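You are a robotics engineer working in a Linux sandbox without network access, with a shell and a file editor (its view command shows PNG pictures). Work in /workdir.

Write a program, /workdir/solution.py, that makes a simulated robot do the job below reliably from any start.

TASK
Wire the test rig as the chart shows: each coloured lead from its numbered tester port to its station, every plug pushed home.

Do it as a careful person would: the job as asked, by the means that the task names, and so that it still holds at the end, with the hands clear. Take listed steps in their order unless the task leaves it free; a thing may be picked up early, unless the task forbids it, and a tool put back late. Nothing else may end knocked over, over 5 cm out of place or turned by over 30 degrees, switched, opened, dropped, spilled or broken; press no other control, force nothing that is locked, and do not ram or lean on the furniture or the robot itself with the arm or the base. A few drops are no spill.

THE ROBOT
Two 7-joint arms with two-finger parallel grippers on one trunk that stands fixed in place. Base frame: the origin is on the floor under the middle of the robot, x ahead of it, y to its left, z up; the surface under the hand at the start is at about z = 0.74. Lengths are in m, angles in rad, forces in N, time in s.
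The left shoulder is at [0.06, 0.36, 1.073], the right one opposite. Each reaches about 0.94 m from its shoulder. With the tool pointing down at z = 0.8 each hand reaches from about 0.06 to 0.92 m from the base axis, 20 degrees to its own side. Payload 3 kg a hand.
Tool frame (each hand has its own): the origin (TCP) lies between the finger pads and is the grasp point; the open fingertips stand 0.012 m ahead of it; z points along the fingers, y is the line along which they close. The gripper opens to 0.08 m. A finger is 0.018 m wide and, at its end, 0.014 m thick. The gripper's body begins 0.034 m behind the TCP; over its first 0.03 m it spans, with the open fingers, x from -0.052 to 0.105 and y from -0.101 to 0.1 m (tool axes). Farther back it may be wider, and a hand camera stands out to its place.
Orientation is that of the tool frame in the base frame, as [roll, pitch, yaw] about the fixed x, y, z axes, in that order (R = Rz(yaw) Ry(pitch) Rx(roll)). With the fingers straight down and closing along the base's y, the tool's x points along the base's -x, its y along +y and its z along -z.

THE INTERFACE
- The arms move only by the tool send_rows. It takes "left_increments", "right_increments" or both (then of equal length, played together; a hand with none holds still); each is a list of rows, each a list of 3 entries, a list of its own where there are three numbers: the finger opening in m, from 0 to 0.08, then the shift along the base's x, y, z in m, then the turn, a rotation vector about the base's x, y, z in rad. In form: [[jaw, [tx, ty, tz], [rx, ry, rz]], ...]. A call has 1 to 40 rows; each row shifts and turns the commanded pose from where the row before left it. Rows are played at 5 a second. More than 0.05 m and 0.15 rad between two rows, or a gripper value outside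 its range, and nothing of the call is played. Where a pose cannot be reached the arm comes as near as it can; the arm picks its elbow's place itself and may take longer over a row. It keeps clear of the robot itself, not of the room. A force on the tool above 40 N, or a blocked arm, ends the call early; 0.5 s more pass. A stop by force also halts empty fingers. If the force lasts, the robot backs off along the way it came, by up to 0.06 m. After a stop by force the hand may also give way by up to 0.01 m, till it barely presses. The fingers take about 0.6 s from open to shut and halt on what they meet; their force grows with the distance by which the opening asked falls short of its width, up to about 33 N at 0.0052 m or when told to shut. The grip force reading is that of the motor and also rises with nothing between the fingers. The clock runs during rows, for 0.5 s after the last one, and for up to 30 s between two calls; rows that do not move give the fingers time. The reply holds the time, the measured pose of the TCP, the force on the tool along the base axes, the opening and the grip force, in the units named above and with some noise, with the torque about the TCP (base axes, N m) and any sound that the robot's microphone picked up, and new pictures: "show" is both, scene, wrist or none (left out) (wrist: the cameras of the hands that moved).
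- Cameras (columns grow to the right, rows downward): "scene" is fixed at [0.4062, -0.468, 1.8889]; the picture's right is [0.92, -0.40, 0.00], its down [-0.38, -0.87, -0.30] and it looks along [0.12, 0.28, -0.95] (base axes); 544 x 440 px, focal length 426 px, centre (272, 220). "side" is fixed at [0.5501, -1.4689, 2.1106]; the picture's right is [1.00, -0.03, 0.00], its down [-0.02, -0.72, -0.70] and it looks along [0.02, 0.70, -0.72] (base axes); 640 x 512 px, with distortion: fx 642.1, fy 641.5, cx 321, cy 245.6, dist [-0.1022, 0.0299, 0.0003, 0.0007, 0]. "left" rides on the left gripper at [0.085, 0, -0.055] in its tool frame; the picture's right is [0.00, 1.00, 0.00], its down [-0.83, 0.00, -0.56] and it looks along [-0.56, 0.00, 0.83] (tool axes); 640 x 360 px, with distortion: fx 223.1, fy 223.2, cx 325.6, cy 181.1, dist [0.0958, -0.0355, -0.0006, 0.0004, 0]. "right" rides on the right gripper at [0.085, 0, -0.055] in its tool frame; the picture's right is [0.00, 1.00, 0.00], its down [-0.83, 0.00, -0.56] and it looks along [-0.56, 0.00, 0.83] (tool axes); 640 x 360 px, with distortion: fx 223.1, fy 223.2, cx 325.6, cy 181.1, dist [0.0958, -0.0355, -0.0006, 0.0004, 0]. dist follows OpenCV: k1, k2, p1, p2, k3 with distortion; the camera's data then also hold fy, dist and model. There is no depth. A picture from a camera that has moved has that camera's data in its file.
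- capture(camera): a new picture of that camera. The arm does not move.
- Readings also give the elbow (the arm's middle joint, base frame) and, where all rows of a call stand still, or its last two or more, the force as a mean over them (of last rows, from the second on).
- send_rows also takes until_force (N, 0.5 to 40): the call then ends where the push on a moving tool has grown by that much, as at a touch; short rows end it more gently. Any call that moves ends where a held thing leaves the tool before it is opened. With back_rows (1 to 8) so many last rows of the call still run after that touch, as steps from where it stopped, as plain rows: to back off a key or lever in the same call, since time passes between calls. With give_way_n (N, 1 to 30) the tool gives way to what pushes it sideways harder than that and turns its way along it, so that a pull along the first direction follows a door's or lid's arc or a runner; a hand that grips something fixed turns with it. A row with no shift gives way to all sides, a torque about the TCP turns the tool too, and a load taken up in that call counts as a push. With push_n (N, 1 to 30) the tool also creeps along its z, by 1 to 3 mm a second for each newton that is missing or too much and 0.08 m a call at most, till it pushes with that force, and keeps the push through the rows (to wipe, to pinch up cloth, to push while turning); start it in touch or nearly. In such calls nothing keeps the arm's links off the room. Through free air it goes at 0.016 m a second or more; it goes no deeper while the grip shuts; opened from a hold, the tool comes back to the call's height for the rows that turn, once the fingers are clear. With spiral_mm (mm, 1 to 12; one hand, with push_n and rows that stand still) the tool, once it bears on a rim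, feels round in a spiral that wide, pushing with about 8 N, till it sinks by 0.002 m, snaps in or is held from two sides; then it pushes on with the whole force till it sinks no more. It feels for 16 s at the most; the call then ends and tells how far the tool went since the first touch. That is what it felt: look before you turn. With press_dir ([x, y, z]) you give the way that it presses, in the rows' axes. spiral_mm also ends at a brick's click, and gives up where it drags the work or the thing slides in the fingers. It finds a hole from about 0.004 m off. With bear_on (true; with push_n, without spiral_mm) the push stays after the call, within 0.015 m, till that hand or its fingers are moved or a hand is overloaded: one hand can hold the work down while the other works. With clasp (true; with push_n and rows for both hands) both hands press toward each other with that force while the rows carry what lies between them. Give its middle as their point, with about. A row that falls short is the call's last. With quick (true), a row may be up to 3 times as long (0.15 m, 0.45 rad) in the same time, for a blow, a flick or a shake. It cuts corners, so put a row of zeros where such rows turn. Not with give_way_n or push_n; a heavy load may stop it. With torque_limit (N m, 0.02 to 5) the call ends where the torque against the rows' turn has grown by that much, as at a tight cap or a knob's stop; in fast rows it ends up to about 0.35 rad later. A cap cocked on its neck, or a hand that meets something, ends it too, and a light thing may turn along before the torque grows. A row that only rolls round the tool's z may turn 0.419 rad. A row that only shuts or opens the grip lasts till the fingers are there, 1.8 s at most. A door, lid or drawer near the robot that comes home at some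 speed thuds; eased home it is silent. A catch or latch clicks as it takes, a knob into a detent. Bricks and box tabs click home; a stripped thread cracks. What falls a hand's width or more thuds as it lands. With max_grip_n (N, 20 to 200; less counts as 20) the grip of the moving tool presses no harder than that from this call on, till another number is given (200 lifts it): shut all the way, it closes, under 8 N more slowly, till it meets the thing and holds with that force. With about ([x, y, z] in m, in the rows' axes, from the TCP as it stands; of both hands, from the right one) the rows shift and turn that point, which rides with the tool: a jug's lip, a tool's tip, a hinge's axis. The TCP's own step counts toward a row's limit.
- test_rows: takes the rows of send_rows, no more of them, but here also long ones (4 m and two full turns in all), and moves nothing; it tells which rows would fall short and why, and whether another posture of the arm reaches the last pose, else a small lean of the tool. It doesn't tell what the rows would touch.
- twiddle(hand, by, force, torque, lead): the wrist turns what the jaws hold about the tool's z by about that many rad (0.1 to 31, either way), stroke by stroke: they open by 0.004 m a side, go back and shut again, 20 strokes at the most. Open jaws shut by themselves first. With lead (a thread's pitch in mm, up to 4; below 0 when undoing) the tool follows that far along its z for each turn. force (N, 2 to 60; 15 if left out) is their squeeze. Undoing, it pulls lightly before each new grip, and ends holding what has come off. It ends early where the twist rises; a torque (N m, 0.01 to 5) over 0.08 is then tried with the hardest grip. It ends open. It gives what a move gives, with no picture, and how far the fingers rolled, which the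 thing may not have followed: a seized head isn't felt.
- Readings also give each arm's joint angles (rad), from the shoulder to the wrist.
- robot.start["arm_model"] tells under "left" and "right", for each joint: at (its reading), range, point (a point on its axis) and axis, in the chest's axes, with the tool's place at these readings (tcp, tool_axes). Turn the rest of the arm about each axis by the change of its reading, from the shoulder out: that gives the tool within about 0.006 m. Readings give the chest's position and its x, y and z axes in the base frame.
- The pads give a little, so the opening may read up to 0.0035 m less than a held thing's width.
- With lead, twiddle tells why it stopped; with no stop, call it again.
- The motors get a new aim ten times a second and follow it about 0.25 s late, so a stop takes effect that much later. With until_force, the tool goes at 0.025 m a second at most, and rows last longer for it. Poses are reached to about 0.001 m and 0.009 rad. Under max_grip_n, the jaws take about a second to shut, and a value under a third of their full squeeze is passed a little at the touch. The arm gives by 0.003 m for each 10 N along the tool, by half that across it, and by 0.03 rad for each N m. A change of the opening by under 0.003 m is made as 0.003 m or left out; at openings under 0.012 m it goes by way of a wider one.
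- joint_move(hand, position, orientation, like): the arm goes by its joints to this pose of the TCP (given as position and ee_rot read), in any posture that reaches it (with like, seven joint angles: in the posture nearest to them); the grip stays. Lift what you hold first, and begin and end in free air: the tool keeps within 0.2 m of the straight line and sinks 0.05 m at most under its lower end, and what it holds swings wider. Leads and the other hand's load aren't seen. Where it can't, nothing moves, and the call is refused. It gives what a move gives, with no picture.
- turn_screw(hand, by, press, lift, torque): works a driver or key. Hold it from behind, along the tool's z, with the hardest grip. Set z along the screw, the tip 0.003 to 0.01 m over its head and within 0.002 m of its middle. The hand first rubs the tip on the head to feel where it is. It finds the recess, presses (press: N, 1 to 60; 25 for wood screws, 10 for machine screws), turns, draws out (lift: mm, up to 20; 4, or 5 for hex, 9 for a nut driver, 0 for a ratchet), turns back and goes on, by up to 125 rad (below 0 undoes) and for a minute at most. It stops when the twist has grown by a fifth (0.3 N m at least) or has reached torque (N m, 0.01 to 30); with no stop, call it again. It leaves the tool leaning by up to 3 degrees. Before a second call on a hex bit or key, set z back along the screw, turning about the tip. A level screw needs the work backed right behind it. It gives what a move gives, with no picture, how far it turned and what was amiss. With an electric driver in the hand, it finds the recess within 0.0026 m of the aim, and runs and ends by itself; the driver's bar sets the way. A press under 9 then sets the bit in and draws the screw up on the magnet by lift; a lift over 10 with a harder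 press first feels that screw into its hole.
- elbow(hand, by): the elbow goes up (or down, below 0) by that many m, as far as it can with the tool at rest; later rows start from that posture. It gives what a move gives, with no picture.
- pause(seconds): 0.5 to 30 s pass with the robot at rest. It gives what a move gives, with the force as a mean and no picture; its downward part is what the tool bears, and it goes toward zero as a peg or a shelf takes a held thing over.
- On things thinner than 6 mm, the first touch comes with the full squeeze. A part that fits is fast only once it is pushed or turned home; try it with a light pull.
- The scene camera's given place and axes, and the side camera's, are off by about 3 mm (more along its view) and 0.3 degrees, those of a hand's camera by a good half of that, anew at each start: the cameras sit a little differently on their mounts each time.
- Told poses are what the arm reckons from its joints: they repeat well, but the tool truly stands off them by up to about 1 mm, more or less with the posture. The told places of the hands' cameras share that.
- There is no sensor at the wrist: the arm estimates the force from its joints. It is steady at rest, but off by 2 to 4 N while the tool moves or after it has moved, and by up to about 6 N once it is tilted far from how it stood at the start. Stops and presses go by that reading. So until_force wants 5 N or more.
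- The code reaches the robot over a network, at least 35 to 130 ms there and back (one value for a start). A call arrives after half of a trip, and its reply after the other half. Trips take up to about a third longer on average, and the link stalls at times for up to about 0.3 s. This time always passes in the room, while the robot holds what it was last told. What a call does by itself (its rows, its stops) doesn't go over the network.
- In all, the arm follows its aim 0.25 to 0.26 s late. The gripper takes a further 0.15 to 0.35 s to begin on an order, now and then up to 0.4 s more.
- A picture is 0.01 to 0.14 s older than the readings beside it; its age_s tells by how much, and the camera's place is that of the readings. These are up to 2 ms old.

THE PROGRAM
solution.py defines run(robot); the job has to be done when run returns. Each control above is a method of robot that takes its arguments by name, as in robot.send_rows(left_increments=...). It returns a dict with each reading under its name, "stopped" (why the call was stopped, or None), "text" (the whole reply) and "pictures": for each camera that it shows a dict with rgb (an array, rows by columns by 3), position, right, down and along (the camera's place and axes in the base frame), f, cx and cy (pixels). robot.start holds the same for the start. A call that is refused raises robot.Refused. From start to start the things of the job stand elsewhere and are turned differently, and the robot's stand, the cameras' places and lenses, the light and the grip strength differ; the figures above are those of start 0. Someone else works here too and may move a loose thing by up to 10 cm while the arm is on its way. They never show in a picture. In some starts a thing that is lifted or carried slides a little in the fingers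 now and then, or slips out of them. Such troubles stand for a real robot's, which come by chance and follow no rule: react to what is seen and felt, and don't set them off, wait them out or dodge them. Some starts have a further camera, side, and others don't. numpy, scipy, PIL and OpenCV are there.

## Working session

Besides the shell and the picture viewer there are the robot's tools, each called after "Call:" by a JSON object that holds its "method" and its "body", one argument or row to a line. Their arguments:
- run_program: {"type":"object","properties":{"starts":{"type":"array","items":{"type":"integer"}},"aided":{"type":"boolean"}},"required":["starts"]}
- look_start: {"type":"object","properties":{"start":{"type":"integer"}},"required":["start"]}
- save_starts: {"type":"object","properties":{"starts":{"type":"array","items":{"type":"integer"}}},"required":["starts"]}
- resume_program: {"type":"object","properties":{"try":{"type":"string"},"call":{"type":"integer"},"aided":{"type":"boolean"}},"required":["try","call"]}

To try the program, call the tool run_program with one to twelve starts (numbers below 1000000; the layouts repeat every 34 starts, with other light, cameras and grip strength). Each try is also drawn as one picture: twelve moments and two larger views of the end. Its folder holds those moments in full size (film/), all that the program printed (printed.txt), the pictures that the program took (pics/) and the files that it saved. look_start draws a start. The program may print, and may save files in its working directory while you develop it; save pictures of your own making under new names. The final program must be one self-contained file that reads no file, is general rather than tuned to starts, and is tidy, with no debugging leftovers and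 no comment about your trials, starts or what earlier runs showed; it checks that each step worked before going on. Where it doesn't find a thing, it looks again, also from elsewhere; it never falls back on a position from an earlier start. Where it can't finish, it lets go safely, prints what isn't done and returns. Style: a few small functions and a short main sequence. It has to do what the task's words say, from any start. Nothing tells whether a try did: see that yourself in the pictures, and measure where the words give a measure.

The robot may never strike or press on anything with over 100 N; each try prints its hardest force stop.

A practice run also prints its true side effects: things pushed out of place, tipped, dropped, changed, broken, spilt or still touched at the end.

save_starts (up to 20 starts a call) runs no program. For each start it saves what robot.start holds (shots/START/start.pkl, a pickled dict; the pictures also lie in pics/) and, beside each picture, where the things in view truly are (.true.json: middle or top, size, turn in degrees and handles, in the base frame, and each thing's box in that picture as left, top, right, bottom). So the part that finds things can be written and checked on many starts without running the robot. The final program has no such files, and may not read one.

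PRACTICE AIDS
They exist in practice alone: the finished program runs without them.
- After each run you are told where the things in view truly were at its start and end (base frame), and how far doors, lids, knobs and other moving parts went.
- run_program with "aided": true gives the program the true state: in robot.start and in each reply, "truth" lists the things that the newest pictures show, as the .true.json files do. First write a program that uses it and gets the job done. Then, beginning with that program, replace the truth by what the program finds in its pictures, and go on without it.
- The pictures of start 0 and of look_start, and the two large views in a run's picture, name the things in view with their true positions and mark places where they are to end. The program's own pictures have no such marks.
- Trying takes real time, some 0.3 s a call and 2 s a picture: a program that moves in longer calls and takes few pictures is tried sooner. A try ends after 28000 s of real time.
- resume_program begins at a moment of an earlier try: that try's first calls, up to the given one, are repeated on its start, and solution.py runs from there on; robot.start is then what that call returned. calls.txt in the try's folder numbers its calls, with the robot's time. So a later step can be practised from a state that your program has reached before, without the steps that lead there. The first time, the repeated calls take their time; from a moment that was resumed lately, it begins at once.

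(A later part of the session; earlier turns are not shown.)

```bash
cd /workdir; cat src/g_hands.py src/h_plan.py src/z_main.py; cat exp/dbg.py
```

```text
LEAN = np.radians(30)
GRIP_BACK, GRIP_ABOVE = 0.011, 0.010
PLUG_GAP, CORD_GAP = 0.026, 0.018
LEAD_LENGTH, HANG = 0.38, 0.39
GUARD = {"until_force": 7}


def skimming(point, yaw, lean):
    """The pose in which the fingertips just clear the bench."""
    return pose([*point[:2], TABLE_Z + 0.012 * np.cos(lean) + 0.009 * np.sin(lean) + 0.0014], yaw, lean)


def plug_grasp(arm, plug):
    """The leaning grasp on a plug's rear that lets the hand push it all the way home."""
    at = pose(plug.centre - GRIP_BACK * heading(plug.yaw) + GRIP_ABOVE * UP, arm.facing(plug.yaw), LEAN)
    at[2] = max(at[2], skimming(at, at[3], LEAN)[2])
    return at


def overlook(grasp):
    return shifted(grasp, 0.02, 0.09, 0.1)


def way_in(grasp):
    return [shifted(grasp, 0, 0.22, 0.1), overlook(grasp), shifted(grasp, 0, 0.045), grasp]


def way_up(grasp):
    """Peels a loose lead off the bench till it hangs from the hand."""
    return [shifted(grasp, 0, 0.03), shifted(grasp, -0.02, 0.1, 0.1), shifted(grasp, -0.12, HANG - 0.02, 0.1)]


def take_hold(arm, grasp, widths):
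    """Feel down to the grasp and shut the fingers on something of the expected width."""
    arm.go(shifted(grasp, 0, 0.018), step=0.02)
    arm.move(grasp, step=0.002, **GUARD)
    if arm.pose[2] > grasp[2] + 0.003:
        raise Trouble("something lies under the fingers")
    if not widths[0] < arm.grip(0.0) < widths[1]:
        arm.grip(PLUG_GAP)
        raise Trouble("the fingers did not close on the lead alone")
    arm.picked_at = grasp


def let_go(arm, opening=PLUG_GAP):
    arm.grip(opening)
    arm.picked_at = None


def withdraw(arm):
    """Rise clear of the bench and the rig, then park."""
    if arm.pose[2] < TABLE_Z + 0.2:
        arm.move(shifted(arm.pose, -0.005, 0.04), shifted(arm.pose, -0.05, TABLE_Z + 0.24 - arm.pose[2], 0.1))
    arm.park()


def put_back(arm):
    """Lay whatever the hand still holds where it was picked up."""
    if arm.picked_at is not None and arm.reading("gripper_width") > 0.001:
        arm.move(shifted(arm.picked_at, 0, 0.08, 0.2), shifted(arm.picked_at, 0, 0.02), step=0.02)
        arm.move(shifted(arm.picked_at, 0, 0.003), step=0.003, **GUARD)
    let_go(arm)


def pick_plug(arm, rig, plug):
    """Look closely at a plug and grasp it; gives the place of its centre in the tool frame."""
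    arm.jaw = PLUG_GAP
    arm.go(*way_in(plug_grasp(arm, plug))[:2])
    views = []
    for spread in (0.0002, 0.001):
        views.append(arm.look())
        plug = refit(views, rig, plug, [0.02, 0.02, spread, 0.5])
        if plug.score < 0.7:
            raise Trouble("the plug is not where it was seen")
        arm.go(shifted(plug_grasp(arm, plug), 0, 0.045))
    take_hold(arm, plug_grasp(arm, plug), (0.0115, 0.0145))
    return arm.axes.T @ (plug.centre - arm.pose[:3]) * [1, 0, 1]


def pinch_lead(arm, rig, colour, grasp, gap):
    """Check from close by that the lead still lies there, and pinch it."""
    arm.jaw = gap
    arm.go(*way_in(grasp)[:2])
    view = arm.look()
    across = np.linspace(-0.012, 0.012, 25)[:, None] * np.cross(UP, heading(grasp[3]))
    layer = colour_layers(view, rig)[..., COLOURS.index(colour)].copy()
    shown = view.sample(layer, [*grasp[:2], TABLE_Z + 0.004] + across)
    if shown.sum() < 2:
        raise Trouble("the lead is not where it was seen")
    grasp = pose(grasp[:3] + np.average(across, 0, shown), *grasp[3:])
    arm.go(shifted(grasp, 0, 0.045))
    take_hold(arm, grasp, (0.001, 0.0145))


def rake(arm, rig, out, along):
    """Draw leads that lie too close to the rig into the open with the shut fingertips."""
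    arm.grip(0.0)
    start, upright, end = rake_stroke(rig, out, along)
    arm.go(shifted(start, -0.06, 0.16), shifted(start, -0.03, 0.03), shifted(start, 0, 0.018))
    arm.move(start, step=0.002, **GUARD)
    lift = max(0.0, arm.pose[2] - start[2] - 0.002)
    arm.move(shifted(upright, 0, lift), end, step=0.015)


def rake_stroke(rig, out, along):
    return [skimming(rig.point(o, along), rig.yaw, lean) for o, lean in ((out, LEAN), (out + 0.06, 0.15), (0.25, 0.15))]


def seated_pose(rig, socket, hold):
    """Where the hand stands when the plug that it holds is home."""
    at = pose(socket - BODY_HALF * rig.inward, rig.yaw, LEAN)
    at[:3] -= orientation(at) @ hold
    return at


def stand_off(seated):
    return shifted(seated, -0.035, 0.035)


def sight_socket(view, rig, index):
    """The socket's place as a close picture shows it."""
    socket, pixel = rig.socket(index), find_ring(view, rig, index, 0.004)
    if pixel is None:
        return socket
    plane = np.array([rig.left, UP])
    shift = optimize.least_squares(lambda p: view.project(socket + p @ plane) - pixel, [0, 0], x_scale=0.001).x
    return socket + shift @ plane


def push(arm, rig, seated, idle, rim=np.inf):
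    """Press on in small steps; tells whether the plug snapped home. Gives up early on a hard stop `rim` short of home."""
    snapped = "snap" in arm.reply.get("heard", "")
    for _ in range(16):
        arm.rest(3, 0.0015 * rig.inward)
        snapped |= "snap" in arm.reply.get("heard", "")
        if arm.reply["stopped"]:
            return snapped
        force = (idle - arm.reading("mean force")) @ rig.inward
        short = (seated - arm.pose)[:3] @ rig.inward
        if force > (14 if snapped or short > rim else 23) or short < -0.004:
            break
    arm.rest(1, -max(force, 0) / 3000 * rig.inward)
    return snapped


def insert(arm, rig, index, hold):
    """From the stand-off, push the held plug home in a socket, feeling for the hole if the pin meets the rim."""
    seated = seated_pose(rig, sight_socket(arm.look(), rig, index), hold)
    arm.go(shifted(seated, -0.025), step=0.02)
    arm.settle(shifted(seated, -0.013))
    arm.rest(2)
    idle = arm.reading("mean force")
    if not push(arm, rig, seated, idle, rim=0.007):
        arm.rest(5, push_n=9, spiral_mm=6, press_dir=rig.inward.tolist())
        if not push(arm, rig, seated, idle):
            arm.move(shifted(arm.pose, -0.025), shifted(seated, -0.1, 0.05), step=0.01)
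            raise Trouble("the plug did not go home")
    let_go(arm, 0.022)
    arm.move(shifted(seated, -0.02, 0.02), step=0.015)


def press_home(arm, rig, index):
    """Take a plug that sticks out of its socket by its strain relief and push it home."""
    seated = pose(rig.socket(index) - 0.034 * rig.inward + GRIP_ABOVE * UP, rig.yaw, LEAN)
    arm.jaw = CORD_GAP
    arm.go(shifted(seated, -0.08, 0.16), shifted(seated, -0.03, 0.03))
    arm.go(shifted(seated, -0.009), step=0.003, **GUARD)
    arm.grip(0.0)
    push(arm, rig, shifted(seated, 0.004), arm.reading("mean force"))
    let_go(arm, 0.022)
    arm.move(shifted(arm.pose, -0.02, 0.02), step=0.015)


HAND = np.vstack([grid([-0.025, 0.025], np.linspace(-0.1, 0.1, 9), [-0.034, -0.1]),
                  grid([-0.009, 0.009], [-0.027, 0.027], [0.012, -0.01]),
                  grid([-0.052], [-0.016, 0.016], [-0.046, -0.082]),
                  grid([0.105], [-0.025, 0.025], [-0.047, -0.09]),
                  grid([-0.05, 0.06], [-0.06, 0.06], [-0.15])])
NOMINAL_HOLD = np.array([-0.0045, 0, 0.0142])
FRONT = 0.17


class Job:
    """What is known of the rig and of the work done so far."""

    def __init__(self, arms, rig, wiring):
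        self.arms, self.rig, self.wiring = arms, rig, wiring
        self.seated = set()
        self.missed = []
        self.random = np.random.default_rng(0)

    def open_sockets(self, colour):
        """The sockets that this lead still has to go into, the station first."""
        return [index for index in self.wiring[colour] if index not in self.seated]

    def arm_for(self, colour):
        return next(arm for arm in self.arms if arm.side * SOCKETS[self.wiring[colour][0]] > 0)

    def hand_fits(self, grasp):
        """Whether the hand stays clear of the rig and its plugs, there and in the close look before."""
        points = np.vstack([at[:3] + HAND @ orientation(at).T for at in (grasp, overlook(grasp))])
        out, along, up = self.rig.local(points)
        blocked = (out < 0.008) & (up < 0.19) & (along > STATIONS.min() - 0.045) & (along < STATIONS.max() + 0.045)
        for index in self.seated:
            blocked |= (out < 0.065) & (up < 0.06) & (abs(along - SOCKETS[index]) < 0.022)
        return not blocked.any()

    def doubt(self, grasp):
        """How often a grasp near this one has failed lately."""
        return sum(np.linalg.norm(grasp[:2] - spot[:2]) < 0.015 for spot in self.missed)


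def finger_room(bench, room, grasp, gap):
    """How far the fingers, open by `gap`, stay from other leads when they come down."""
    ahead, aside = grid(np.linspace(-0.009, 0.012, 6), np.linspace(-1, 1, 15) * (gap / 2 + 0.013)).T[..., None]
    forward = heading(grasp[3])
    return bench.lookup(room, grasp[:3] + ahead * forward + aside * np.cross(UP, forward)).min()


def crowding(bench, room, points):
    return np.clip(1 - bench.lookup(room, points) / 0.045, 0, 1) ** 2


def best_bearing(job, bench, colour, anchor, target):
    """The heading from socket `anchor`, on the side of socket `target`, in which the free plug has most room."""
    angles = np.radians(np.arange(20, 64, 4))
    yaws = job.rig.yaw + np.pi - np.sign(SOCKETS[target] - SOCKETS[anchor]) * angles
    spots = job.rig.socket(anchor) + np.array([0.35, 0.375])[:, None, None] * heading(yaws)
    cost = crowding(bench, bench.room(colour), spots).mean(0) + 0.1 * abs(angles - 0.85)
    return yaws[np.argmin(cost + 0.03 * job.random.random(len(yaws)))]


def best_lanes(job, bench, colour, arm):
    """Strokes (hang, lay) along which the arm can lay a lead in the open, within reach of the arm that plugs it."""
    rig, side, room = job.rig, arm.side, bench.room(colour)
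    ends = np.arange(-0.1, 0.19, 0.04) if arm is job.arm_for(colour) else np.arange(-0.16, -0.07, 0.04)
    lanes = grid(np.arange(0.22, 0.425, 0.01), ends)
    spots = np.array([-0.06, -0.04, -0.02, 0, 0.06, 0.12, 0.18, 0.24, 0.3, 0.32, 0.34, 0.36])
    cost = crowding(bench, room, rig.point(lanes[:, :1], side * (lanes[:, 1:] + spots))).mean(1)
    cost += 3 * np.maximum(0.28 - lanes[:, 0], 0) + 2 * np.maximum(lanes[:, 0] - 0.37, 0)
    yaw = rig.yaw - side * np.pi / 2
    return [(pose(rig.point(out, side * (end + 0.34), HANG - 0.01), yaw, 0), pose(rig.point(out, side * end, 0.026), yaw, 0))
            for out, end in lanes[np.argsort(cost + 0.03 * job.random.random(len(lanes)))[:5]]]


def plug_in(job, bench, colours):
    """Put one loose plug of these leads into its socket, if one can be grasped; tells whether it was tried."""
    options = []
    for colour in colours:
        arm, room = job.arm_for(colour), bench.room(colour)
        for plug in bench.plugs[colour]:
            grasp = plug_grasp(arm, plug)
            camera = shifted(grasp, -0.103)[:2]
            hemmed = any(np.linalg.norm(p.centre[:2] - camera) < 0.035 for ps in bench.plugs.values() for p in ps)
            spare = finger_room(bench, room, grasp, PLUG_GAP)
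            if spare > 0.0005 and not hemmed and job.hand_fits(grasp) and job.doubt(grasp) < 2:
                cost = job.rig.local(plug.centre)[0] - 20 * min(spare, 0.006) + job.doubt(grasp)
                options.append((cost + 0.02 * abs(grasp[3] + arm.side), arm, plug, grasp))
    for _, arm, plug, grasp in sorted(options, key=lambda option: option[0]):
        index, *other = job.open_sockets(plug.colour)
        arrival = stand_off(seated_pose(job.rig, job.rig.socket(index), NOMINAL_HOLD))
        swing = [shifted(grasp, 0, 0.03), shifted(grasp, -0.04, 0.09, 0.15), shifted(arrival, -0.06, 0.03, 0.15), arrival]
        if not arm.reaches(*way_in(grasp), *(way_up(grasp) if other else swing)):
            continue
        job.missed.append(grasp)
        hold = pick_plug(arm, job.rig, plug)
        if other:
            bearing = best_bearing(job, bench, plug.colour, index, other[0])
            above = job.rig.socket(index) + 0.33 * heading(bearing) + (HANG - SOCKET_Z) * UP
            arm.go(*way_up(arm.pose), step=0.03)
            arm.travel(pose(above, job.rig.yaw + 0.5 * arm.side, 0.2), arrival, step=0.03)
            arm.rest(5)
            arm.go(arrival, step=0.025)
        else:
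            arm.go(*swing, step=0.025)
        insert(arm, job.rig, index, hold)
        job.seated.add(index)
        return True
    return False


def pinches(job, bench, colour):
    """Places to pinch a lead as (cost, point, yaw, gap, distance from its loose plug), free ones near a plug first."""
    plugs, room = bench.plugs[colour], bench.room(colour)
    spots = [(plug.centre, plug.yaw, PLUG_GAP, 0.0) for plug in plugs]
    points, yaws = bench.cord(colour)
    for point, yaw in zip(points[::4], yaws[::4]):
        plug = min(plugs, key=lambda p: np.linalg.norm(p.centre - point), default=None)
        way = plug.centre - point if plug else 0.15 * job.rig.inward
        if np.linalg.norm(way) > 0.035:
            spots.append((point, yaw + np.pi * (way @ heading(yaw) < 0), CORD_GAP, np.linalg.norm(way)))
    for point, yaw, gap, distance in spots:
        grasp = skimming(point, yaw, 0)
        if job.hand_fits(grasp):
            spare = finger_room(bench, room, grasp, gap)
            cost = 3 * distance - 40 * min(spare, 0.006) + 2 * (spare < 0.0005) + (distance > 0.1) + job.doubt(grasp)
            yield cost, colour, point, yaw, gap, distance


def lay_out(job, bench, colours, limit):
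    """Pinch one of these leads and lay it in the open, if that costs less than `limit`; tells whether it was tried."""
    options = sorted((option for colour in colours for option in pinches(job, bench, colour)), key=lambda o: o[0])
    tested = []
    for cost, colour, point, yaw, gap, distance in options:
        if cost > limit or len(tested) > 10 or any(np.linalg.norm(point - spot) < 0.02 for spot in tested):
            continue
        tested.append(point)
        for arm in sorted(job.arms, key=lambda a: a is not job.arm_for(colour)):
            grasp = skimming(point, arm.facing(yaw), 0)
            tied = job.seated.intersection(job.wiring[colour])
            way = drag_way(job, bench, colour, arm, grasp, distance) if tied else way_up(grasp)
            if np.linalg.norm(point - arm.shoulder) < 0.86 and arm.reaches(*way_in(grasp), *way):
                job.missed.append(grasp)
                pinch_lead(arm, job.rig, colour, grasp, gap)
                if tied:
                    arm.move(*way, step=0.004, **GUARD)
                else:
                    arm.go(*way, step=0.03)
                    lay_in_lane(arm, best_lanes(job, bench, colour, arm))
                let_go(arm, gap)
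                return True
    return False


def drag_way(job, bench, colour, arm, grasp, distance):
    """A low way that draws the free end of a half-plugged lead into the open without pulling it taut."""
    (anchor,), (target,) = job.seated.intersection(job.wiring[colour]), job.open_sockets(colour)
    bearing = best_bearing(job, bench, colour, anchor, target)
    spot = job.rig.socket(anchor) + max(0.335 - 1.2 * distance, 0.16) * heading(bearing)
    end = skimming(spot, arm.facing(bearing) if distance < 0.1 else grasp[3], 0)
    return [shifted(grasp, -0.01, 0.05), pose(end[:3] + 0.05 * UP, (grasp[3] + end[3]) / 2, 0), shifted(end, 0, 0.012)]


def lay_in_lane(arm, lanes):
    hang, lay = next((lane for lane in lanes if arm.reaches(*lane)), lanes[0])
    arm.travel(hang, lay, step=0.03)
    arm.rest(5)
    arm.go(lay, step=0.025)


def rake_out(job, bench, colours):
    """Rake the middle of the lead that lies closest to the rig, starting from a bare spot behind it."""
    cords = [np.array(job.rig.local(bench.cord(colour)[0])[:2]).T for colour in colours]
    cord = min(cords, key=lambda c: c[:, 0].mean())
    middle, room = np.median(cord[:, 1]), bench.room(None)

    def cost(spot):
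        start = rake_stroke(job.rig, *spot)[0]
        return abs(spot[1] - middle) - 20 * min(finger_room(bench, room, start, 0), 0.004) + 0.1 * job.doubt(start)

    spots = [(max(out - back, 0.027), along) for out, along in cord[::3] for back in (0.016, 0.03) if out > 0.022]
    for spot in sorted(spots, key=cost)[:30:5]:
        stroke = rake_stroke(job.rig, *spot)
        for arm in sorted(job.arms, key=lambda a: np.linalg.norm(a.shoulder - stroke[0][:3])):
            if arm.reaches(shifted(stroke[0], -0.06, 0.16), *stroke):
                job.missed.append(stroke[0])
                rake(arm, job.rig, *spot)
                return True
    return False


def in_front(bench, colour):
    """Whether a loose lead lies where the plugged leads will hang."""
    zone = (MAP_OUT < FRONT) & (MAP_ALONG > STATIONS.min() - 0.06) & (MAP_ALONG < STATIONS.max() + 0.06)
    return (cv2.blur(bench.layer(colour), (3, 3))[zone] > 0.6).sum() > 40


def work_on(job, bench, colours):
    """Take the most useful next step on these unfinished leads; tells whether there was one."""
    begun = [colour for colour in colours if len(job.open_sockets(colour)) == 1]
    fresh = [colour for colour in colours if colour not in begun]
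    hindering = [colour for colour in fresh if in_front(bench, colour)]
    if hindering and not job.seated:
        if lay_out(job, bench, hindering, 0.9) or rake_out(job, bench, hindering):
            return True
    return any(plug_in(job, bench, group) or lay_out(job, bench, group, np.inf) for group in (begun, hindering, fresh))


STEPS = 70


def attempt(job, action, *arguments):
    """Run one step; whatever comes of it, end with empty hands and parked arms."""
    try:
        done = action(*arguments)
        job.missed = job.missed[-1:]
    except Trouble as trouble:
        print(f"Trying anew: {trouble}")
        done = True
        for arm in job.arms:
            put_back(arm)
    for arm in job.arms:
        if np.linalg.norm(arm.pose - arm.home) > 0.05:
            withdraw(arm)
    return done


def check_sockets(job):
    """Look at every plug that should be in; press home any that stick out. Tells whether all were home."""
    views = socket_views(job.arms, job.rig)
    sound = True
    for colour, sockets in job.wiring.items():
        for index in job.seated.intersection(sockets):
            state = plug_state(views, job.rig, index, colour)
            sound &= state == "home"
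            if state == "missing":
                job.seated.remove(index)
            elif state == "proud":
                attempt(job, press_home, job.arm_for(colour), job.rig, index)
    return sound


def run(robot):
    arms = [Arm(robot, "left"), Arm(robot, "right")]
    rig = find_rig(arms)
    job = Job(arms, rig, {'red':(8,0),'white':(7,1),'blue':(9,2),'green':(11,3),'orange':(10,4),'yellow':(12,5),'purple':(13,6)})
    for _ in range(STEPS):
        todo = [colour for colour in job.wiring if job.open_sockets(colour)]
        if not todo:
            check_sockets(job)
            break
        bench = BenchMap(survey(arms, rig), rig)
        if not attempt(job, work_on, job, bench, todo):
            break
    print("Not done:", todo)


import sys, pickle, time
LOG = {'views': [], 'maps': []}
PAL=np.array([[255,40,40],[255,140,20],[240,220,0],[30,200,60],[50,110,255],[170,70,240],[255,255,255]],float)
def drawmap(M,plugs=()):
    im=(M.layers@PAL+M.top[...,None]*35).clip(0,255).astype(np.uint8)
    im=np.ascontiguousarray(im[:,::-1]); W=im.shape[1]
    def px(o,u): return (int(round(W-1-(u-MAP_ALONG[0,0])/MAP_CELL)),int(round((o-MAP_OUT[0,0])/MAP_CELL)))
    for u in SOCKETS: cv2.line(im,px(.004,u),px(.012,u),(0,255,255),2)
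    for o in (.1,.2,.3,.4): cv2.line(im,px(o,-.72),px(o,.68),(0,70,70),1)
    for p in plugs:
        o,u,_=M.rig.local(p.centre); o2,u2,_=M.rig.local(p.centre+heading(p.yaw)*.04)
        cv2.line(im,px(o,u),px(o2,u2),(0,255,255),1); cv2.putText(im,'%d'%(p.score*100),px(o-.012,u+.012),0,.4,(200,200,200))
    return im
def savemap(M,name,plugs=None):
    if plugs is None: plugs=[p for c in COLOURS for p in M.plugs[c]]
    im=drawmap(M,plugs); cv2.putText(im,name,(5,im.shape[0]-8),0,.5,(255,255,255))
    cv2.imwrite('map%02d.png'%len(LOG['maps']),im[...,::-1]); LOG['maps'].append(name)
_look=Arm.look
def look(self):
    v=_look(self); LOG['views'].append((self.name,self.reply['pictures'][self.name],v.tool,self.mount.copy(),self.reply['time_s'],self.reply.get('truth'))); return v
Arm.look=look
_move=Arm.move
def move(self,*poses,**kw):
    ok=_move(self,*poses,**kw)
    print('   move',self.name,'t',self.reply['time_s'],np.round(poses[-1],3),'err',np.round((self.pose-poses[-1])*1e3,1),'F',self.reading('wrist_force'),'w',self.reading('gripper_width'),'q',np.round(self.reading('joint angles'),1),'' if ok else 'SHORT')
    return ok
Arm.move=move
def _t(): return LOG['views'][-1][4] if LOG['views'] else 0
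def _calls(robot):
    for n in ('send_rows','joint_move','test_rows','elbow','capture'):
        def w(f,n):
            def g(**k):
                r=f(**k); LOG['n']=LOG.get('n',0)+1
                if n=='test_rows':
                    if 'short' in r['text']: print('   test',list(k)[0][:5],r['text'][:110])
                elif n=='joint_move': print('   JOINT',k['hand'],r['time_s'],np.round(k['position'],3),np.round(r[k['hand']+'_joint angles'],1),r['stopped'] or '')
                elif 'spiral_mm' in k: print('   SPIRAL',r['text'][:300].replace('\n',' | '))
                elif r.get('stopped') or r.get('heard') not in (None,'snap'): print('   !!',r['time_s'],(r['stopped'] or '')[:110],r.get('heard'))
                return r
            return g
        setattr(robot,n,w(getattr(robot,n),n))
_B=BenchMap.__init__
def B(self,views,rig):
    _B(self,views,rig); LOG['rig']=(*rig.origin,rig.yaw); name='%d t%.0f c%d'%(len(LOG['maps']),_t(),LOG.get('n',0)); print('MAP',name); savemap(self,name); LOG.setdefault('mapviews',[]).append(len(LOG['views']))
BenchMap.__init__=B
def _truth(arm,colour,centre):
    T=[np.array(t['centre']) for t in arm.reply.get('truth',[]) if t['name']==colour+' plug']
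    return np.round((centre-min(T,key=lambda c:np.linalg.norm(c-centre)))*1e3,1) if T else None
_pick=pick_plug
def pick_plug(arm,rig,plug):
    print('PICK',arm.name,plug.colour,np.round(rig.local(plug.centre),3),round(plug.yaw,2)); LOG.setdefault('fits',[]).append((len(LOG['views']),plug.colour,plug.centre,plug.yaw)); LOG['col']=plug.colour
    h=_pick(arm,rig,plug); print(' hold',np.round(h*1e3,1),'w',arm.reading('gripper_width'),'grip',arm.reading('gripper_force')); return h
_refit=refit
def refit(views,rig,plug,spread):
    p=_refit(views,rig,plug,spread); print(' fit',round(float(p.score),2),np.round((p.centre-plug.centre)*1e3,1),round(p.yaw-plug.yaw,2),'z',round(p.centre[2],4)); return p
_pinch=pinch_lead
def pinch_lead(arm,rig,colour,grasp,gap):
    print('PINCH',arm.name,colour,np.round(rig.local(grasp[:3]),3),round(grasp[3],2),gap); _pinch(arm,rig,colour,grasp,gap); print(' w',arm.reading('gripper_width'))
_rake=rake
def rake(arm,rig,out,along): print('RAKE',arm.name,out,along); _rake(arm,rig,out,along)
_ss=sight_socket
def sight_socket(view,rig,index):
    s=_ss(view,rig,index); print(' socket',index,np.round((s-rig.socket(index))*1e3,1)); LOG.setdefault('stand',[]).append((len(LOG['views'])-1,LOG['col'],index)); return s
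_push=push
def push(arm,rig,seated,idle,**k):
    tr=[]; rest=arm.rest
    def r(*a,**kw):
        rest(*a,**kw)
        if arm.name+'_mean force' in arm.reply: tr.append(((arm.pose-seated)[:3]*1e3,idle-arm.reading('mean force'),arm.reply.get('heard')))
    arm.rest=r
    try: ok=_push(arm,rig,seated,idle,**k)
    finally: del arm.rest
    print(' PUSH',ok,' '.join('%.1f:%.0f%s'%(p[0],f[0],'*' if h else '') for p,f,h in tr),'| yz',np.round(tr[-1][0][1:],1),'Fyz',np.round(tr[-1][1][1:],1),'w',arm.reading('gripper_width')); return ok
_ps=plug_state
def plug_state(views,rig,index,colour):
    s=_ps(views,rig,index,colour); print('STATE',index,colour,s); return s
_run=run
def run(robot):
    out=sys.stdout; sys.stdout=open('out.txt','w',buffering=1); t=time.time()
    np.set_printoptions(suppress=True,linewidth=200)
    try: _calls(robot); _run(robot)
    except Exception:
        import traceback; traceback.print_exc(file=sys.stdout); print(traceback.format_exc()[-300:],file=out)
    finally:
        pickle.dump(LOG,open('log.pkl','wb')); print('real',time.time()-t); sys.stdout.flush(); sys.stdout=out
```

```bash
cd /workdir; for s in 0 1 3 6; do echo "=== $s"; grep -E "^(MAP|PICK|PINCH|RAKE| PUSH|   SPIRAL|Trying|   JOINT|   !!|STATE|Not done|real)|SHORT" runs/013_start$s/out.txt | grep -v "^MAP" | cut -c1-170 | head -75; done
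```

```text
=== 0
PINCH right white [ 0.225 -0.457  0.015] -1.7 0.026
PINCH left purple [0.103 0.495 0.015] 1.57 0.026
PINCH left blue [0.137 0.471 0.015] 1.57 0.026
   !! 190.9  thud
PINCH right green [ 0.109 -0.507  0.015] -1.57 0.026
RAKE right 0.050499999999999975 -0.20850000000000002
PINCH right orange [ 0.172 -0.093  0.015] 0.26 0.026
PICK left blue [0.162 0.416 0.007] -0.26
   move left t 371.4 [ 0.558 -0.236  1.128  0.499  0.2  ] err [-1.9  9.3 -0.4 -7.8  3. ] F [-0.1  0.7 -2.2] w 0.0128 q [ 0.8  1.   0.4  0.5 -0.6  1.7  1.5] SHORT
Trying anew: the arm fell short
PICK right green [ 0.258 -0.558  0.007] -1.31
 PUSH True -10.5:0 -9.5:2 -8.7:3 -8.1:4 -7.3:7 -6.0:9 -5.0:11 -4.7:14 -1.4:7* -0.6:10 -0.5:15 | yz [1.  0.4] Fyz [-5.7 -1. ] w 0.0128
   JOINT right 464.2 [ 0.36  -0.42   1.073] [-0.3 -0.8  0.1  2.8  0.1  1.2 -0.2] 
PINCH right green [ 0.207 -0.081  0.015] 2.25 0.018
PICK right green [0.169 0.003 0.007] 2.75
 PUSH True -12.0:1 -10.1:1 -9.3:3 -8.0:5 -7.2:7 -5.8:8 -5.3:10 -5.0:12 -4.0:16 -0.8:10* -0.3:13 0.1:17 | yz [ 0.  -1.4] Fyz [ 1.3 -1.9] w 0.0128
PICK left blue [0.162 0.424 0.007] -0.26
   move left t 620.7 [ 0.558 -0.236  1.128  0.499  0.2  ] err [ -2.2   9.   -1.1 -10.4  -3. ] F [-0.7  0.3 -2.2] w 0.0128 q [ 0.7  1.   0.7  0.5 -0.8  1.7  1.5] SHORT
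Trying anew: the arm fell short
   JOINT left 642.2 [0.36  0.42  1.073] [-0.2 -0.8 -0.   2.8 -0.   1.2 -0.2] 
PICK right orange [ 0.367 -0.366  0.007] -1.44
   JOINT right 685.9 [ 0.558 -0.044  1.128] [-1.4 -1.4  1.2  1.8  1.2  1.7  0.4] 
 PUSH True -11.1:0 -10.2:1 -9.1:3 -8.5:4 -7.1:6 -6.6:8 -5.6:12 -2.6:8* -1.7:8 -1.4:14 -1.3:18 | yz [0.4 0.2] Fyz [-3.8 -1.5] w 0.0128
PINCH right orange [ 0.184 -0.006  0.015] 1.59 0.018
PINCH right orange [0.162 0.069 0.015] 2.75 0.026
PICK right orange [0.167 0.102 0.007] 2.09
 PUSH True -11.7:0 -10.2:0 -8.8:1 -7.6:4 -7.0:5 -5.7:8 -5.2:10 -4.5:12 -1.3:9* -0.2:8 -0.0:15 | yz [0.6 0.2] Fyz [ 0.2 -3.3] w 0.0128
PICK left blue [0.162 0.429 0.007] -0.39
   move left t 906.6 [ 0.538 -0.223  1.128  0.499  0.2  ] err [ -0.1   7.4   1.3 -10.8   3. ] F [-0.1  1.6  0.2] w 0.0128 q [ 0.6  0.8  0.8  0.9 -0.7  1.6  1.6] SHORT
Trying anew: the arm fell short
   JOINT left 929.6 [0.36  0.42  1.073] [-0.2 -0.8 -0.   2.8 -0.   1.2 -0.2] 
PICK right purple [ 0.372 -0.157  0.007] -1.7
 PUSH False -11.3:1 -10.0:1 -9.5:4 -9.3:10 -9.3:14 -9.3:16 | yz [-0.1 -0.2] Fyz [-2.  -3.8] w 0.0128
   SPIRAL time_s: 1003.6 | left_position: [0.3601, 0.4193, 1.0729] | left_ee_rot: [3.141, -0.003, 3.138] | left_wrist_force: [-1.9, 0.7, 0.5] | left_mean force: [-0.85, 0
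 PUSH True -4.1:12 -3.6:15 -1.2:12 0.3:12* 0.3:16 | yz [ 1.1 -3.1] Fyz [-0.8 -0. ] w 0.0128
PINCH right purple [ 0.337 -0.208  0.015] 2.49 0.026
PICK right purple [ 0.33  -0.284  0.007] -3.01
 PUSH False -12.2:2 -11.2:3 -10.4:6 -10.2:8 -9.6:10 -9.3:14 -8.5:18 | yz [ 0.2 -0.3] Fyz [ 0.9 -3.4] w 0.0128
   SPIRAL time_s: 1141.3 | left_position: [0.3595, 0.4197, 1.0726] | left_ee_rot: [-3.141, -0.002, 3.138] | left_wrist_force: [-0.8, 0.3, 0.9] | left_mean force: [-0.5, 0
 PUSH True -6.6:11 -6.4:12 -3.3:10* -1.9:9 -1.9:13 -1.7:18 | yz [-0.4 -3.5] Fyz [-4.4 -6.6] w 0.0128
PICK left blue [0.16  0.432 0.007] -0.39
 PUSH True -11.4:1 -10.3:0 -9.4:3 -8.3:5 -7.8:6 -7.4:9 -5.9:8 -5.2:11 -4.4:14 -1.0:10* -0.3:12 -0.2:16 | yz [-0.2 -0.4] Fyz [-6.3 -2.8] w 0.0128
PINCH left blue [0.172 0.031 0.015] -2.27 0.018
   !! 1271.8  thud
PICK right yellow [0.235 0.339 0.007] 1.57
 PUSH True -11.7:0 -10.1:1 -8.6:2 -7.7:3 -6.9:5 -6.4:6 -5.2:8 -4.3:11 -4.1:12 -3.4:16 0.5:9* 0.5:13 0.5:16 | yz [0.6 0.2] Fyz [-1.8 -1.6] w 0.0128
PICK right yellow [ 0.362 -0.202  0.007] 2.49
 PUSH True -11.4:0 -10.0:-0 -8.9:1 -8.2:4 -7.4:6 -6.3:7 -5.5:10 -4.8:13 -4.3:16 -0.3:9* -0.3:14 | yz [-0.1  0.4] Fyz [ 2.3 -3.1] w 0.0128
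   JOINT right 1420.4 [ 0.36  -0.42   1.073] [-0.3 -0.8  0.1  2.8  0.1  1.2 -0.2] 
PINCH left red [0.244 0.06  0.015] 1.57 0.026
   JOINT left 1480.1 [0.36  0.42  1.073] [-0.2 -0.8 -0.   2.8 -0.   1.2 -0.2] 
PICK left red [0.292 0.18  0.007] -1.7
 PUSH True -10.8:1 -9.9:2 -8.9:2 -8.2:3 -6.7:6 -6.3:8 -5.9:11 -5.4:14 -4.9:17 -1.2:12* -1.1:16 | yz [-0.4 -0.6] Fyz [-2.9 -2.6] w 0.0128
PICK left red [ 0.236 -0.025  0.007] -1.96
 PUSH True -11.5:-0 -10.7:0 -9.0:3 -8.4:4 -7.5:7 -6.2:7 -5.4:10 -5.1:12 -1.6:9* -0.7:9 -0.6:13 -0.6:17 | yz [0.3 0.4] Fyz [-4.3 -3. ] w 0.0128
PINCH right white [0.325 0.078 0.015] 1.7 0.026
PINCH right white [0.354 0.08  0.015] 1.44 0.026
PICK left white [0.373 0.16  0.007] 1.57
   JOINT left 1754.0 [ 0.502 -0.055  1.128] [ 0.9  0.1 -0.1  1.8 -0.2  1.2  1.4] 
 PUSH False -11.9:-0 -10.7:2 -10.6:6 -10.6:11 -10.6:15 | yz [-0. -0.] Fyz [-1.9 -3.4] w 0.0132
   SPIRAL time_s: 1787.8 | left_position: [0.6926, 0.1907, 0.7862] | left_ee_rot: [-3.105, 0.524, -3.13] | left_wrist_force: [-8.2, 1.6, 4.4] | left_mean force: [-7.38, 0
 PUSH True -6.0:11 -5.1:14 -1.4:7* -1.3:11 -1.3:15 | yz [ 0.6 -2. ] Fyz [-1.1 -4.7] w 0.0132
PICK left white [0.271 0.09  0.007] -1.83
 PUSH True -11.7:1 -10.1:2 -9.2:4 -8.1:6 -6.7:8 -6.2:10 -5.6:12 -5.2:13 -1.9:9* -0.9:12 -0.9:15 | yz [-0.   0.5] Fyz [-4.8 -3. ] w 0.0128
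Not done: ['blue']
real 890.662929058075
=== 1
PINCH left blue [0.148 0.049 0.014] -1.44 0.026
PINCH right green [ 0.128 -0.028  0.014] 1.57 0.026
PINCH left purple [0.036 0.495 0.014] 1.31 0.026
RAKE right 0.027 -0.342
PINCH right orange [ 0.16  -0.414  0.014] -0.39 0.026
   !! 259.8 stopped in row 20 (right hand): the held thing left the tool; the commanded pose is now the measured one None
   move right t 259.8 [ 0.393 -0.271  0.765  1.573  0.   ] err [ 0.8 -0.7  1.1 -0.9 -5. ] F [ 0.  -0.6  0.6] w 0.0 q [ 2.3 -0.5 -2.3  2.7 -1.3  0.4 -0.3] SHORT
Trying anew: stopped in row 20 (right hand): the held thing left the tool; the commanded pose is now the measured one
RAKE right 0.07300000000000001 -0.13500000000000004
PINCH right white [ 0.14  -0.236  0.014] -0.26 0.026
PICK right yellow [0.222 0.027 0.007] -1.31
 PUSH True -11.6:1 -9.7:3 -8.5:3 -7.7:5 -7.2:7 -6.0:8 -5.5:11 -4.8:13 -1.3:7* -0.5:8 -0.5:16 | yz [-0.2  0.4] Fyz [-1.4 -2.7] w 0.0128
PICK right yellow [ 0.2   -0.025  0.007] 1.84
 PUSH True -11.8:-0 -10.7:-1 -9.0:2 -8.4:3 -7.6:6 -6.2:8 -5.5:10 -5.1:12 -2.2:8* -0.7:9 -0.7:13 -0.5:16 | yz [-0.   0.1] Fyz [ 0.5 -2.3] w 0.0126
   JOINT right 484.9 [ 0.36  -0.42   1.073] [-0.3 -0.8  0.1  2.8  0.   1.2 -0.2] 
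PICK right purple [0.3   0.303 0.007] 1.57
 PUSH True -11.5:0 -10.3:1 -9.5:3 -8.5:6 -7.3:7 -6.7:10 -6.2:12 -5.5:15 -1.0:8* -1.0:12 -0.9:16 | yz [-0.3  0.2] Fyz [-3.6 -5.3] w 0.0128
PINCH right purple [ 0.234 -0.173  0.014] 2.32 0.018
PICK right purple [ 0.174 -0.122  0.007] 1.97
 PUSH True -11.7:0 -10.1:2 -9.3:4 -8.4:6 -8.0:9 -6.8:9 -6.3:12 -5.6:14 -5.3:18 -1.3:12* -1.3:17 | yz [ 0.2 -0.2] Fyz [-0.8 -3.6] w 0.013
PICK left blue [ 0.361 -0.06   0.007] -1.44
 PUSH True -11.7:-0 -10.0:0 -9.0:2 -8.0:4 -7.1:5 -5.9:7 -5.3:9 -4.9:11 -4.5:15 -0.9:9* -0.5:13 -0.4:17 | yz [-0.4 -0.2] Fyz [-2.4 -1.2] w 0.013
PICK left blue [ 0.203 -0.107  0.007] -1.96
 PUSH True -12.0:1 -10.7:0 -9.6:3 -8.6:4 -7.4:6 -7.0:9 -5.9:9 -5.0:12 -4.5:14 -0.7:9* -0.4:10 -0.3:15 | yz [-0.5 -0.2] Fyz [-4.6 -4.2] w 0.0128
PICK left white [0.411 0.077 0.007] 1.57
 PUSH False -11.3:0 -9.8:1 -8.6:2 -7.7:5 -6.7:7 -5.7:9 -5.3:12 -4.8:16 -4.2:20 -3.9:23 | yz [-0.4  0.1] Fyz [ 0.  -2.3] w 0.0128
   SPIRAL time_s: 877.5 | left_position: [0.7444, 0.2385, 0.7879] | left_ee_rot: [3.098, 0.524, 3.136] | left_wrist_force: [-7.4, 9.6, 5.3] | left_mean force: [-9.63, 2.1
 PUSH True -3.0:12 -2.5:14 1.4:10* 1.7:11 1.7:14 2.3:20 | yz [-1.6 -2.6] Fyz [-7.6 -2. ] w 0.0128
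   move left t 888.4 [0.728 0.24  0.81  0.003 0.524] err [ -1.8  -6.4  -0.7 -12.5  -1.6] F [0.1 1.  4.1] w 0.0218 q [-2.1 -1.   2.4  1.8  1.5  0.3 -0.8] SHORT
PINCH left white [0.122 0.12  0.014] -1.85 0.018
PINCH left white [0.198 0.148 0.014] -1.23 0.018
PINCH left white [0.143 0.216 0.014] -1.28 0.018
PINCH left white [0.16  0.201 0.014] -1.67 0.018
   !! 1056.5 stopped in row 39 (left hand): the force on the tool changed by as much as was asked; the commanded pose now l None
   move left t 1056.5 [ 0.683  0.107  0.765 -1.672  0.   ] err [ 0.7  0.3 19.4  2.9  7. ] F [0.3 0.  2.8] w 0.0026 q [-2.  -1.1  2.2  1.6  1.1  1.  -1.8] SHORT
PINCH left white [0.134 0.123 0.014] -1.92 0.018
PINCH left white [0.168 0.042 0.014] -1.96 0.026
PICK left white [0.19  0.046 0.007] -2.09
 PUSH True -11.3:-0 -9.8:2 -8.4:4 -7.7:6 -7.5:8 -6.2:9 -5.5:13 -5.0:15 -1.5:9* -1.0:11 -0.9:15 | yz [-0.1 -0.1] Fyz [-1.9 -1.3] w 0.0128
PICK right green [ 0.331 -0.183  0.007] 1.44
 PUSH True -11.9:0 -10.5:2 -9.7:4 -9.0:5 -7.6:7 -6.9:9 -6.5:11 -5.7:15 -2.1:8* -1.9:11 -1.7:15 | yz [ 0.2 -0.6] Fyz [-1.2 -3.5] w 0.0128
PICK right green [0.22  0.03  0.007] 1.97
 PUSH True -11.1:1 -9.7:3 -8.7:4 -7.9:6 -7.8:8 -6.5:9 -5.7:13 -5.2:15 -1.8:8* -0.9:11 -0.8:16 | yz [ 0.2 -0.3] Fyz [ 2.3 -2.8] w 0.0128
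PICK right orange [ 0.398 -0.39   0.007] -3.01
 PUSH True -11.3:-0 -10.1:0 -9.2:2 -8.2:4 -7.1:6 -6.2:9 -5.9:10 -5.0:14 -1.1:7* -1.0:11 -1.0:15 | yz [ 0.2 -0.1] Fyz [ 0.4 -2.5] w 0.0128
PICK right orange [0.247 0.095 0.007] 2.1
 PUSH True -10.7:0 -9.8:1 -9.0:2 -8.2:4 -7.7:6 -6.4:9 -5.9:11 -5.0:14 -1.5:7* -0.8:11 -0.7:15 | yz [ 0.1 -0.2] Fyz [ 0.7 -4.4] w 0.0128
PINCH right red [0.289 0.036 0.014] 1.7 0.026
PICK left red [0.351 0.118 0.007] 1.57
   JOINT left 1582.1 [ 0.569 -0.091  1.129] [ 1.1  0.4 -0.4  1.5 -0.1  1.3  1.2] 
 PUSH True -12.1:0 -10.8:1 -9.3:0 -8.4:1 -7.1:4 -5.9:6 -5.8:8 -4.4:8 -3.7:12 -3.3:14 0.5:7* 0.7:10 0.9:14 | yz [-0.3 -0.1] Fyz [ 0.5 -3.7] w 0.0128
PICK left red [ 0.249 -0.015  0.007] -1.96
 PUSH True -12.0:-0 -10.2:-0 -9.0:2 -8.2:4 -7.1:6 -6.2:7 -5.7:9 -4.9:12 -4.2:14 -0.2:9* -0.1:12 -0.0:16 | yz [-0.  -0.4] Fyz [-3.9 -4. ] w 0.0128
STATE 8 red home
STATE 0 red home
STATE 1 white home
STATE 7 white home
STATE 9 blue home
STATE 2 blue home
STATE 3 green home
STATE 11 green home
STATE 10 orange home
STATE 4 orange home
STATE 12 yellow home
STATE 5 yellow home
STATE 13 purple home
STATE 6 purple home
Not done: []
real 786.7156157493591
=== 3
PINCH right white [ 0.208 -0.461  0.015] -1.57 0.026
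PINCH right orange [0.155 0.025 0.015] 1.7 0.026
PINCH left purple [0.058 0.447 0.015] 1.59 0.018
RAKE right 0.027 -0.29700000000000004
   !! 213.9 stopped in row 10 (right hand): the force on the tool changed by as much as was asked; the commanded pose now  None
   move right t 213.9 [ 0.698 -0.287  0.756  0.002  0.524] err [ 0.5 -1.   2.4 -1.7  0.4] F [1.6 1.2 1.1] w 0.0 q [ 0.3  0.8 -0.2  2.1 -0.2 -0.2  0.3] SHORT
PINCH right green [ 0.148 -0.213  0.015] 0.26 0.026
RAKE left 0.027 0.25799999999999995
PINCH left blue [0.097 0.099 0.015] -0.39 0.026
PICK right green [ 0.237 -0.185  0.007] 1.44
 PUSH True -11.2:-0 -10.2:2 -9.7:6 -9.7:10 -9.7:13 -6.1:15 -5.7:14 -5.3:17 -1.5:10* -1.4:16 | yz [-0.2  0.3] Fyz [ 2.5 -3.3] w 0.013
PICK right green [0.228 0.025 0.007] 1.97
 PUSH True -11.8:1 -10.3:4 -9.2:7 -8.6:8 -7.3:9 -6.9:11 -6.1:14 -5.3:17 -1.6:11* -1.5:12 -1.5:18 | yz [-0.2 -0.3] Fyz [ 6.4 -2.1] w 0.0127
PICK left red [ 0.276 -0.031  0.007] 1.44
   JOINT left 510.9 [0.521 0.01  1.128] [ 0.3  0.   0.5  1.9 -0.2  1.1  1.3] 
 PUSH True -11.4:-1 -10.5:-1 -9.7:1 -8.4:6 -7.8:7 -6.9:10 -6.5:13 -5.8:15 -1.9:7* -1.9:12 -1.8:15 | yz [ 0.  -0.1] Fyz [-0.2 -1.7] w 0.0127
PICK left red [ 0.229 -0.031  0.007] -1.83
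 PUSH True -12.1:0 -10.8:3 -9.9:4 -8.9:5 -8.2:8 -6.9:9 -6.4:11 -5.5:13 -5.0:15 -2.3:15 -0.7:12* -0.4:16 | yz [ 0.6 -0.7] Fyz [-2.7 -1. ] w 0.0124
PICK left white [ 0.315 -0.26   0.007] -1.44
 PUSH True -11.7:-0 -11.1:1 -9.5:3 -8.8:4 -8.2:6 -7.1:8 -6.2:13 -5.8:13 -2.4:10* -1.3:9 -1.3:14 -1.3:16 | yz [0.6 0.2] Fyz [-0.4 -3.3] w 0.013
PICK left white [0.271 0.077 0.007] -1.83
 PUSH True -11.4:2 -10.6:4 -9.5:5 -9.1:8 -7.8:8 -7.1:11 -6.1:14 -4.8:15 -2.4:12 -0.7:11* -0.5:16 | yz [0.3 0. ] Fyz [-5.8 -3.3] w 0.0124
PICK right purple [0.351 0.258 0.007] 1.57
 PUSH True -11.2:1 -10.2:3 -9.1:7 -8.4:8 -7.9:11 -6.7:11 -6.2:13 -5.5:16 -1.7:11* -1.2:14 -1.2:18 | yz [-0.1  0.5] Fyz [-0.1 -3.3] w 0.0127
PICK right purple [ 0.267 -0.138  0.007] 2.36
 PUSH True -11.5:0 -10.3:2 -9.5:4 -8.9:5 -7.4:6 -6.9:8 -6.4:11 -5.6:14 -1.8:8* -1.6:13 -1.5:16 | yz [-0.2  0.5] Fyz [ 4.  -3.7] w 0.0124
PICK left blue [0.327 0.567 0.007] 1.57
 PUSH True -12.1:0 -10.5:4 -9.9:5 -8.9:8 -7.8:8 -7.2:12 -6.8:13 -6.0:15 -2.1:10* -2.1:15 | yz [-0.3  0. ] Fyz [-1.7 -3.5] w 0.0127
PICK left blue [ 0.272 -0.06   0.007] -1.96
 PUSH True -11.3:1 -10.4:1 -8.8:4 -8.3:5 -6.9:7 -5.9:9 -5.5:12 -4.9:14 -1.4:8* -0.7:10 -0.6:15 | yz [0.4 0. ] Fyz [-7.3 -1.6] w 0.0124
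PICK right orange [ 0.369 -0.18   0.007] 1.44
 PUSH True -11.5:-1 -10.6:-1 -9.6:0 -8.8:3 -8.3:5 -6.8:7 -6.1:11 -5.9:13 -2.6:9* -1.6:10 -1.6:12 -1.5:18 | yz [-0.1  0.4] Fyz [ 3.2 -4.1] w 0.013
PICK right orange [0.286 0.04  0.007] 1.97
 PUSH True -11.4:1 -9.8:3 -8.9:4 -8.6:5 -7.4:8 -6.6:10 -6.3:13 -5.7:16 -1.9:9* -1.8:15 | yz [-0.3  0.9] Fyz [ 0.6 -2.8] w 0.0127
PINCH left yellow [0.31  0.081 0.015] -1.83 0.026
PICK right yellow [0.23  0.201 0.007] 1.05
 PUSH True -13.0:1 -11.2:1 -10.0:4 -9.0:6 -8.3:9 -7.4:9 -6.5:11 -6.2:12 -2.4:10* -1.4:10 -1.4:15 | yz [-0.   0.2] Fyz [ 1.3 -2.9] w 0.0127
PICK right yellow [ 0.272 -0.081  0.007] 1.97
 PUSH True -11.6:0 -9.9:3 -9.0:5 -8.4:7 -7.9:10 -6.5:10 -5.8:13 -5.2:16 -1.4:10* -1.3:12 -1.2:18 | yz [-0.3  0.1] Fyz [ 2.4 -2.9] w 0.013
STATE 8 red home
STATE 0 red home
STATE 1 white home
STATE 7 white home
STATE 9 blue home
STATE 2 blue home
STATE 3 green home
STATE 11 green home
STATE 10 orange home
STATE 4 orange home
STATE 12 yellow home
STATE 5 yellow home
STATE 13 purple home
STATE 6 purple home
Not done: []
real 633.571613073349
=== 6
PINCH right red [ 0.088 -0.573  0.015] -1.44 0.026
PINCH right white [ 0.136 -0.524  0.015] -1.7 0.026
PINCH left yellow [0.15  0.382 0.015] 1.18 0.026
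PINCH left blue [0.142 0.058 0.015] -1.18 0.026
PINCH right yellow [0.24  0.25  0.015] 1.31 0.026
PINCH right yellow [ 0.307 -0.567  0.015] -1.57 0.026
PINCH right yellow [ 0.32  -0.186  0.015] 1.7 0.026
PINCH right yellow [ 0.32  -0.143  0.015] 1.57 0.026
PINCH right yellow [ 0.32  -0.484  0.015] -1.44 0.026
PINCH right yellow [ 0.332 -0.445  0.015] -1.44 0.026
PINCH right yellow [ 0.31  -0.184  0.015] 1.7 0.026
PINCH right yellow [ 0.333 -0.143  0.015] 1.57 0.026
PINCH right yellow [ 0.292 -0.524  0.015] -1.57 0.026
PINCH right yellow [ 0.344 -0.489  0.015] -1.44 0.026
PINCH right yellow [ 0.328 -0.186  0.015] 1.7 0.026
PINCH right yellow [ 0.319 -0.565  0.015] -1.44 0.026
PINCH right yellow [ 0.318 -0.528  0.015] -1.44 0.026
PINCH right yellow [ 0.331 -0.067  0.015] 1.57 0.026
PINCH right yellow [ 0.312 -0.438  0.015] -1.83 0.026
   JOINT right 940.4 [ 0.36  -0.42   1.073] [-0.3 -0.8  0.1  2.8  0.   1.2 -0.2] 
PINCH right yellow [ 0.331 -0.526  0.015] -1.44 0.026
PINCH right yellow [ 0.328 -0.108  0.015] 1.57 0.026
PINCH right yellow [ 0.319 -0.061  0.015] 1.57 0.026
PINCH right yellow [ 0.32  -0.022  0.015] 1.57 0.026
PINCH right yellow [ 0.313 -0.399  0.015] -1.44 0.026
PINCH right white [ 0.382 -0.231  0.015] -1.57 0.026
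PINCH right yellow [ 0.32  -0.022  0.015] 1.7 0.026
PINCH right yellow [ 0.31  -0.524  0.015] -1.57 0.026
PINCH right yellow [ 0.326 -0.484  0.015] -1.57 0.026
PINCH right yellow [ 0.314 -0.187  0.015] 1.57 0.026
PINCH right yellow [ 0.301 -0.141  0.015] 1.7 0.026
PINCH right yellow [ 0.317 -0.482  0.015] -1.44 0.026
PINCH right yellow [ 0.32  -0.565  0.015] -1.83 0.026
PINCH right yellow [ 0.31  -0.148  0.015] 1.7 0.026
PINCH right yellow [ 0.32  -0.564  0.015] -1.7 0.026
PINCH right yellow [ 0.313 -0.526  0.015] -1.83 0.026
PINCH right yellow [ 0.31  -0.108  0.015] 1.7 0.026
PINCH right yellow [ 0.316 -0.562  0.015] -1.57 0.026
PINCH right yellow [ 0.313 -0.147  0.015] 1.44 0.026
PINCH right yellow [ 0.301 -0.561  0.015] -1.57 0.026
   JOINT right 1893.8 [ 0.36  -0.42   1.073] [-0.3 -0.8  0.1  2.8  0.   1.2 -0.2] 
PINCH right yellow [ 0.312 -0.11   0.015] 1.57 0.026
PINCH right yellow [ 0.313 -0.143  0.015] 1.7 0.026
PINCH right yellow [ 0.323 -0.519  0.015] -1.7 0.026
PINCH right yellow [ 0.312 -0.564  0.015] -1.7 0.026
PINCH right yellow [ 0.335 -0.528  0.015] -1.44 0.026
PINCH right yellow [ 0.318 -0.524  0.015] -1.83 0.026
PINCH right yellow [ 0.329 -0.481  0.015] -1.7 0.026
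PINCH right yellow [ 0.324 -0.516  0.015] -1.57 0.026
PINCH right yellow [ 0.312 -0.186  0.015] 1.57 0.026
PINCH right yellow [ 0.325 -0.51   0.015] -0.92 0.026
PINCH right yellow [ 0.31  -0.107  0.015] 1.96 0.026
PINCH right yellow [ 0.31  -0.186  0.015] 1.96 0.026
PINCH right yellow [ 0.329 -0.516  0.015] -2.1 0.026
PINCH right yellow [ 0.314 -0.107  0.015] 1.44 0.026
PINCH right yellow [ 0.304 -0.559  0.015] -1.18 0.026
PINCH right yellow [ 0.317 -0.148  0.015] 1.7 0.026
PINCH right yellow [ 0.31  -0.108  0.015] 1.96 0.026
PINCH right yellow [ 0.312 -0.184  0.015] 2.09 0.026
PINCH right yellow [ 0.344 -0.514  0.015] -2.1 0.026
PINCH right white [ 0.371 -0.226  0.015] -1.96 0.026
PINCH right yellow [ 0.322 -0.105  0.015] 1.18 0.026
PINCH right yellow [ 0.334 -0.558  0.015] -1.18 0.026
PINCH right yellow [ 0.362 -0.148  0.015] 1.96 0.026
PINCH right white [ 0.403 -0.226  0.015] -1.31 0.026
PINCH right yellow [ 0.349 -0.512  0.015] -1.96 0.026
PINCH right yellow [ 0.312 -0.107  0.015] 1.18 0.026
PINCH right yellow [ 0.294 -0.435  0.015] -1.05 0.026
RAKE right 0.04000000000000005 -0.243
PINCH right orange [ 0.14  -0.352  0.015] -0.39 0.026
PINCH right green [ 0.211 -0.327  0.015] -0.79 0.026
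RAKE left 0.03249999999999998 0.2025
Not done: ['red', 'white', 'blue', 'green', 'orange', 'yellow', 'purple']
real 1515.5601027011871
```

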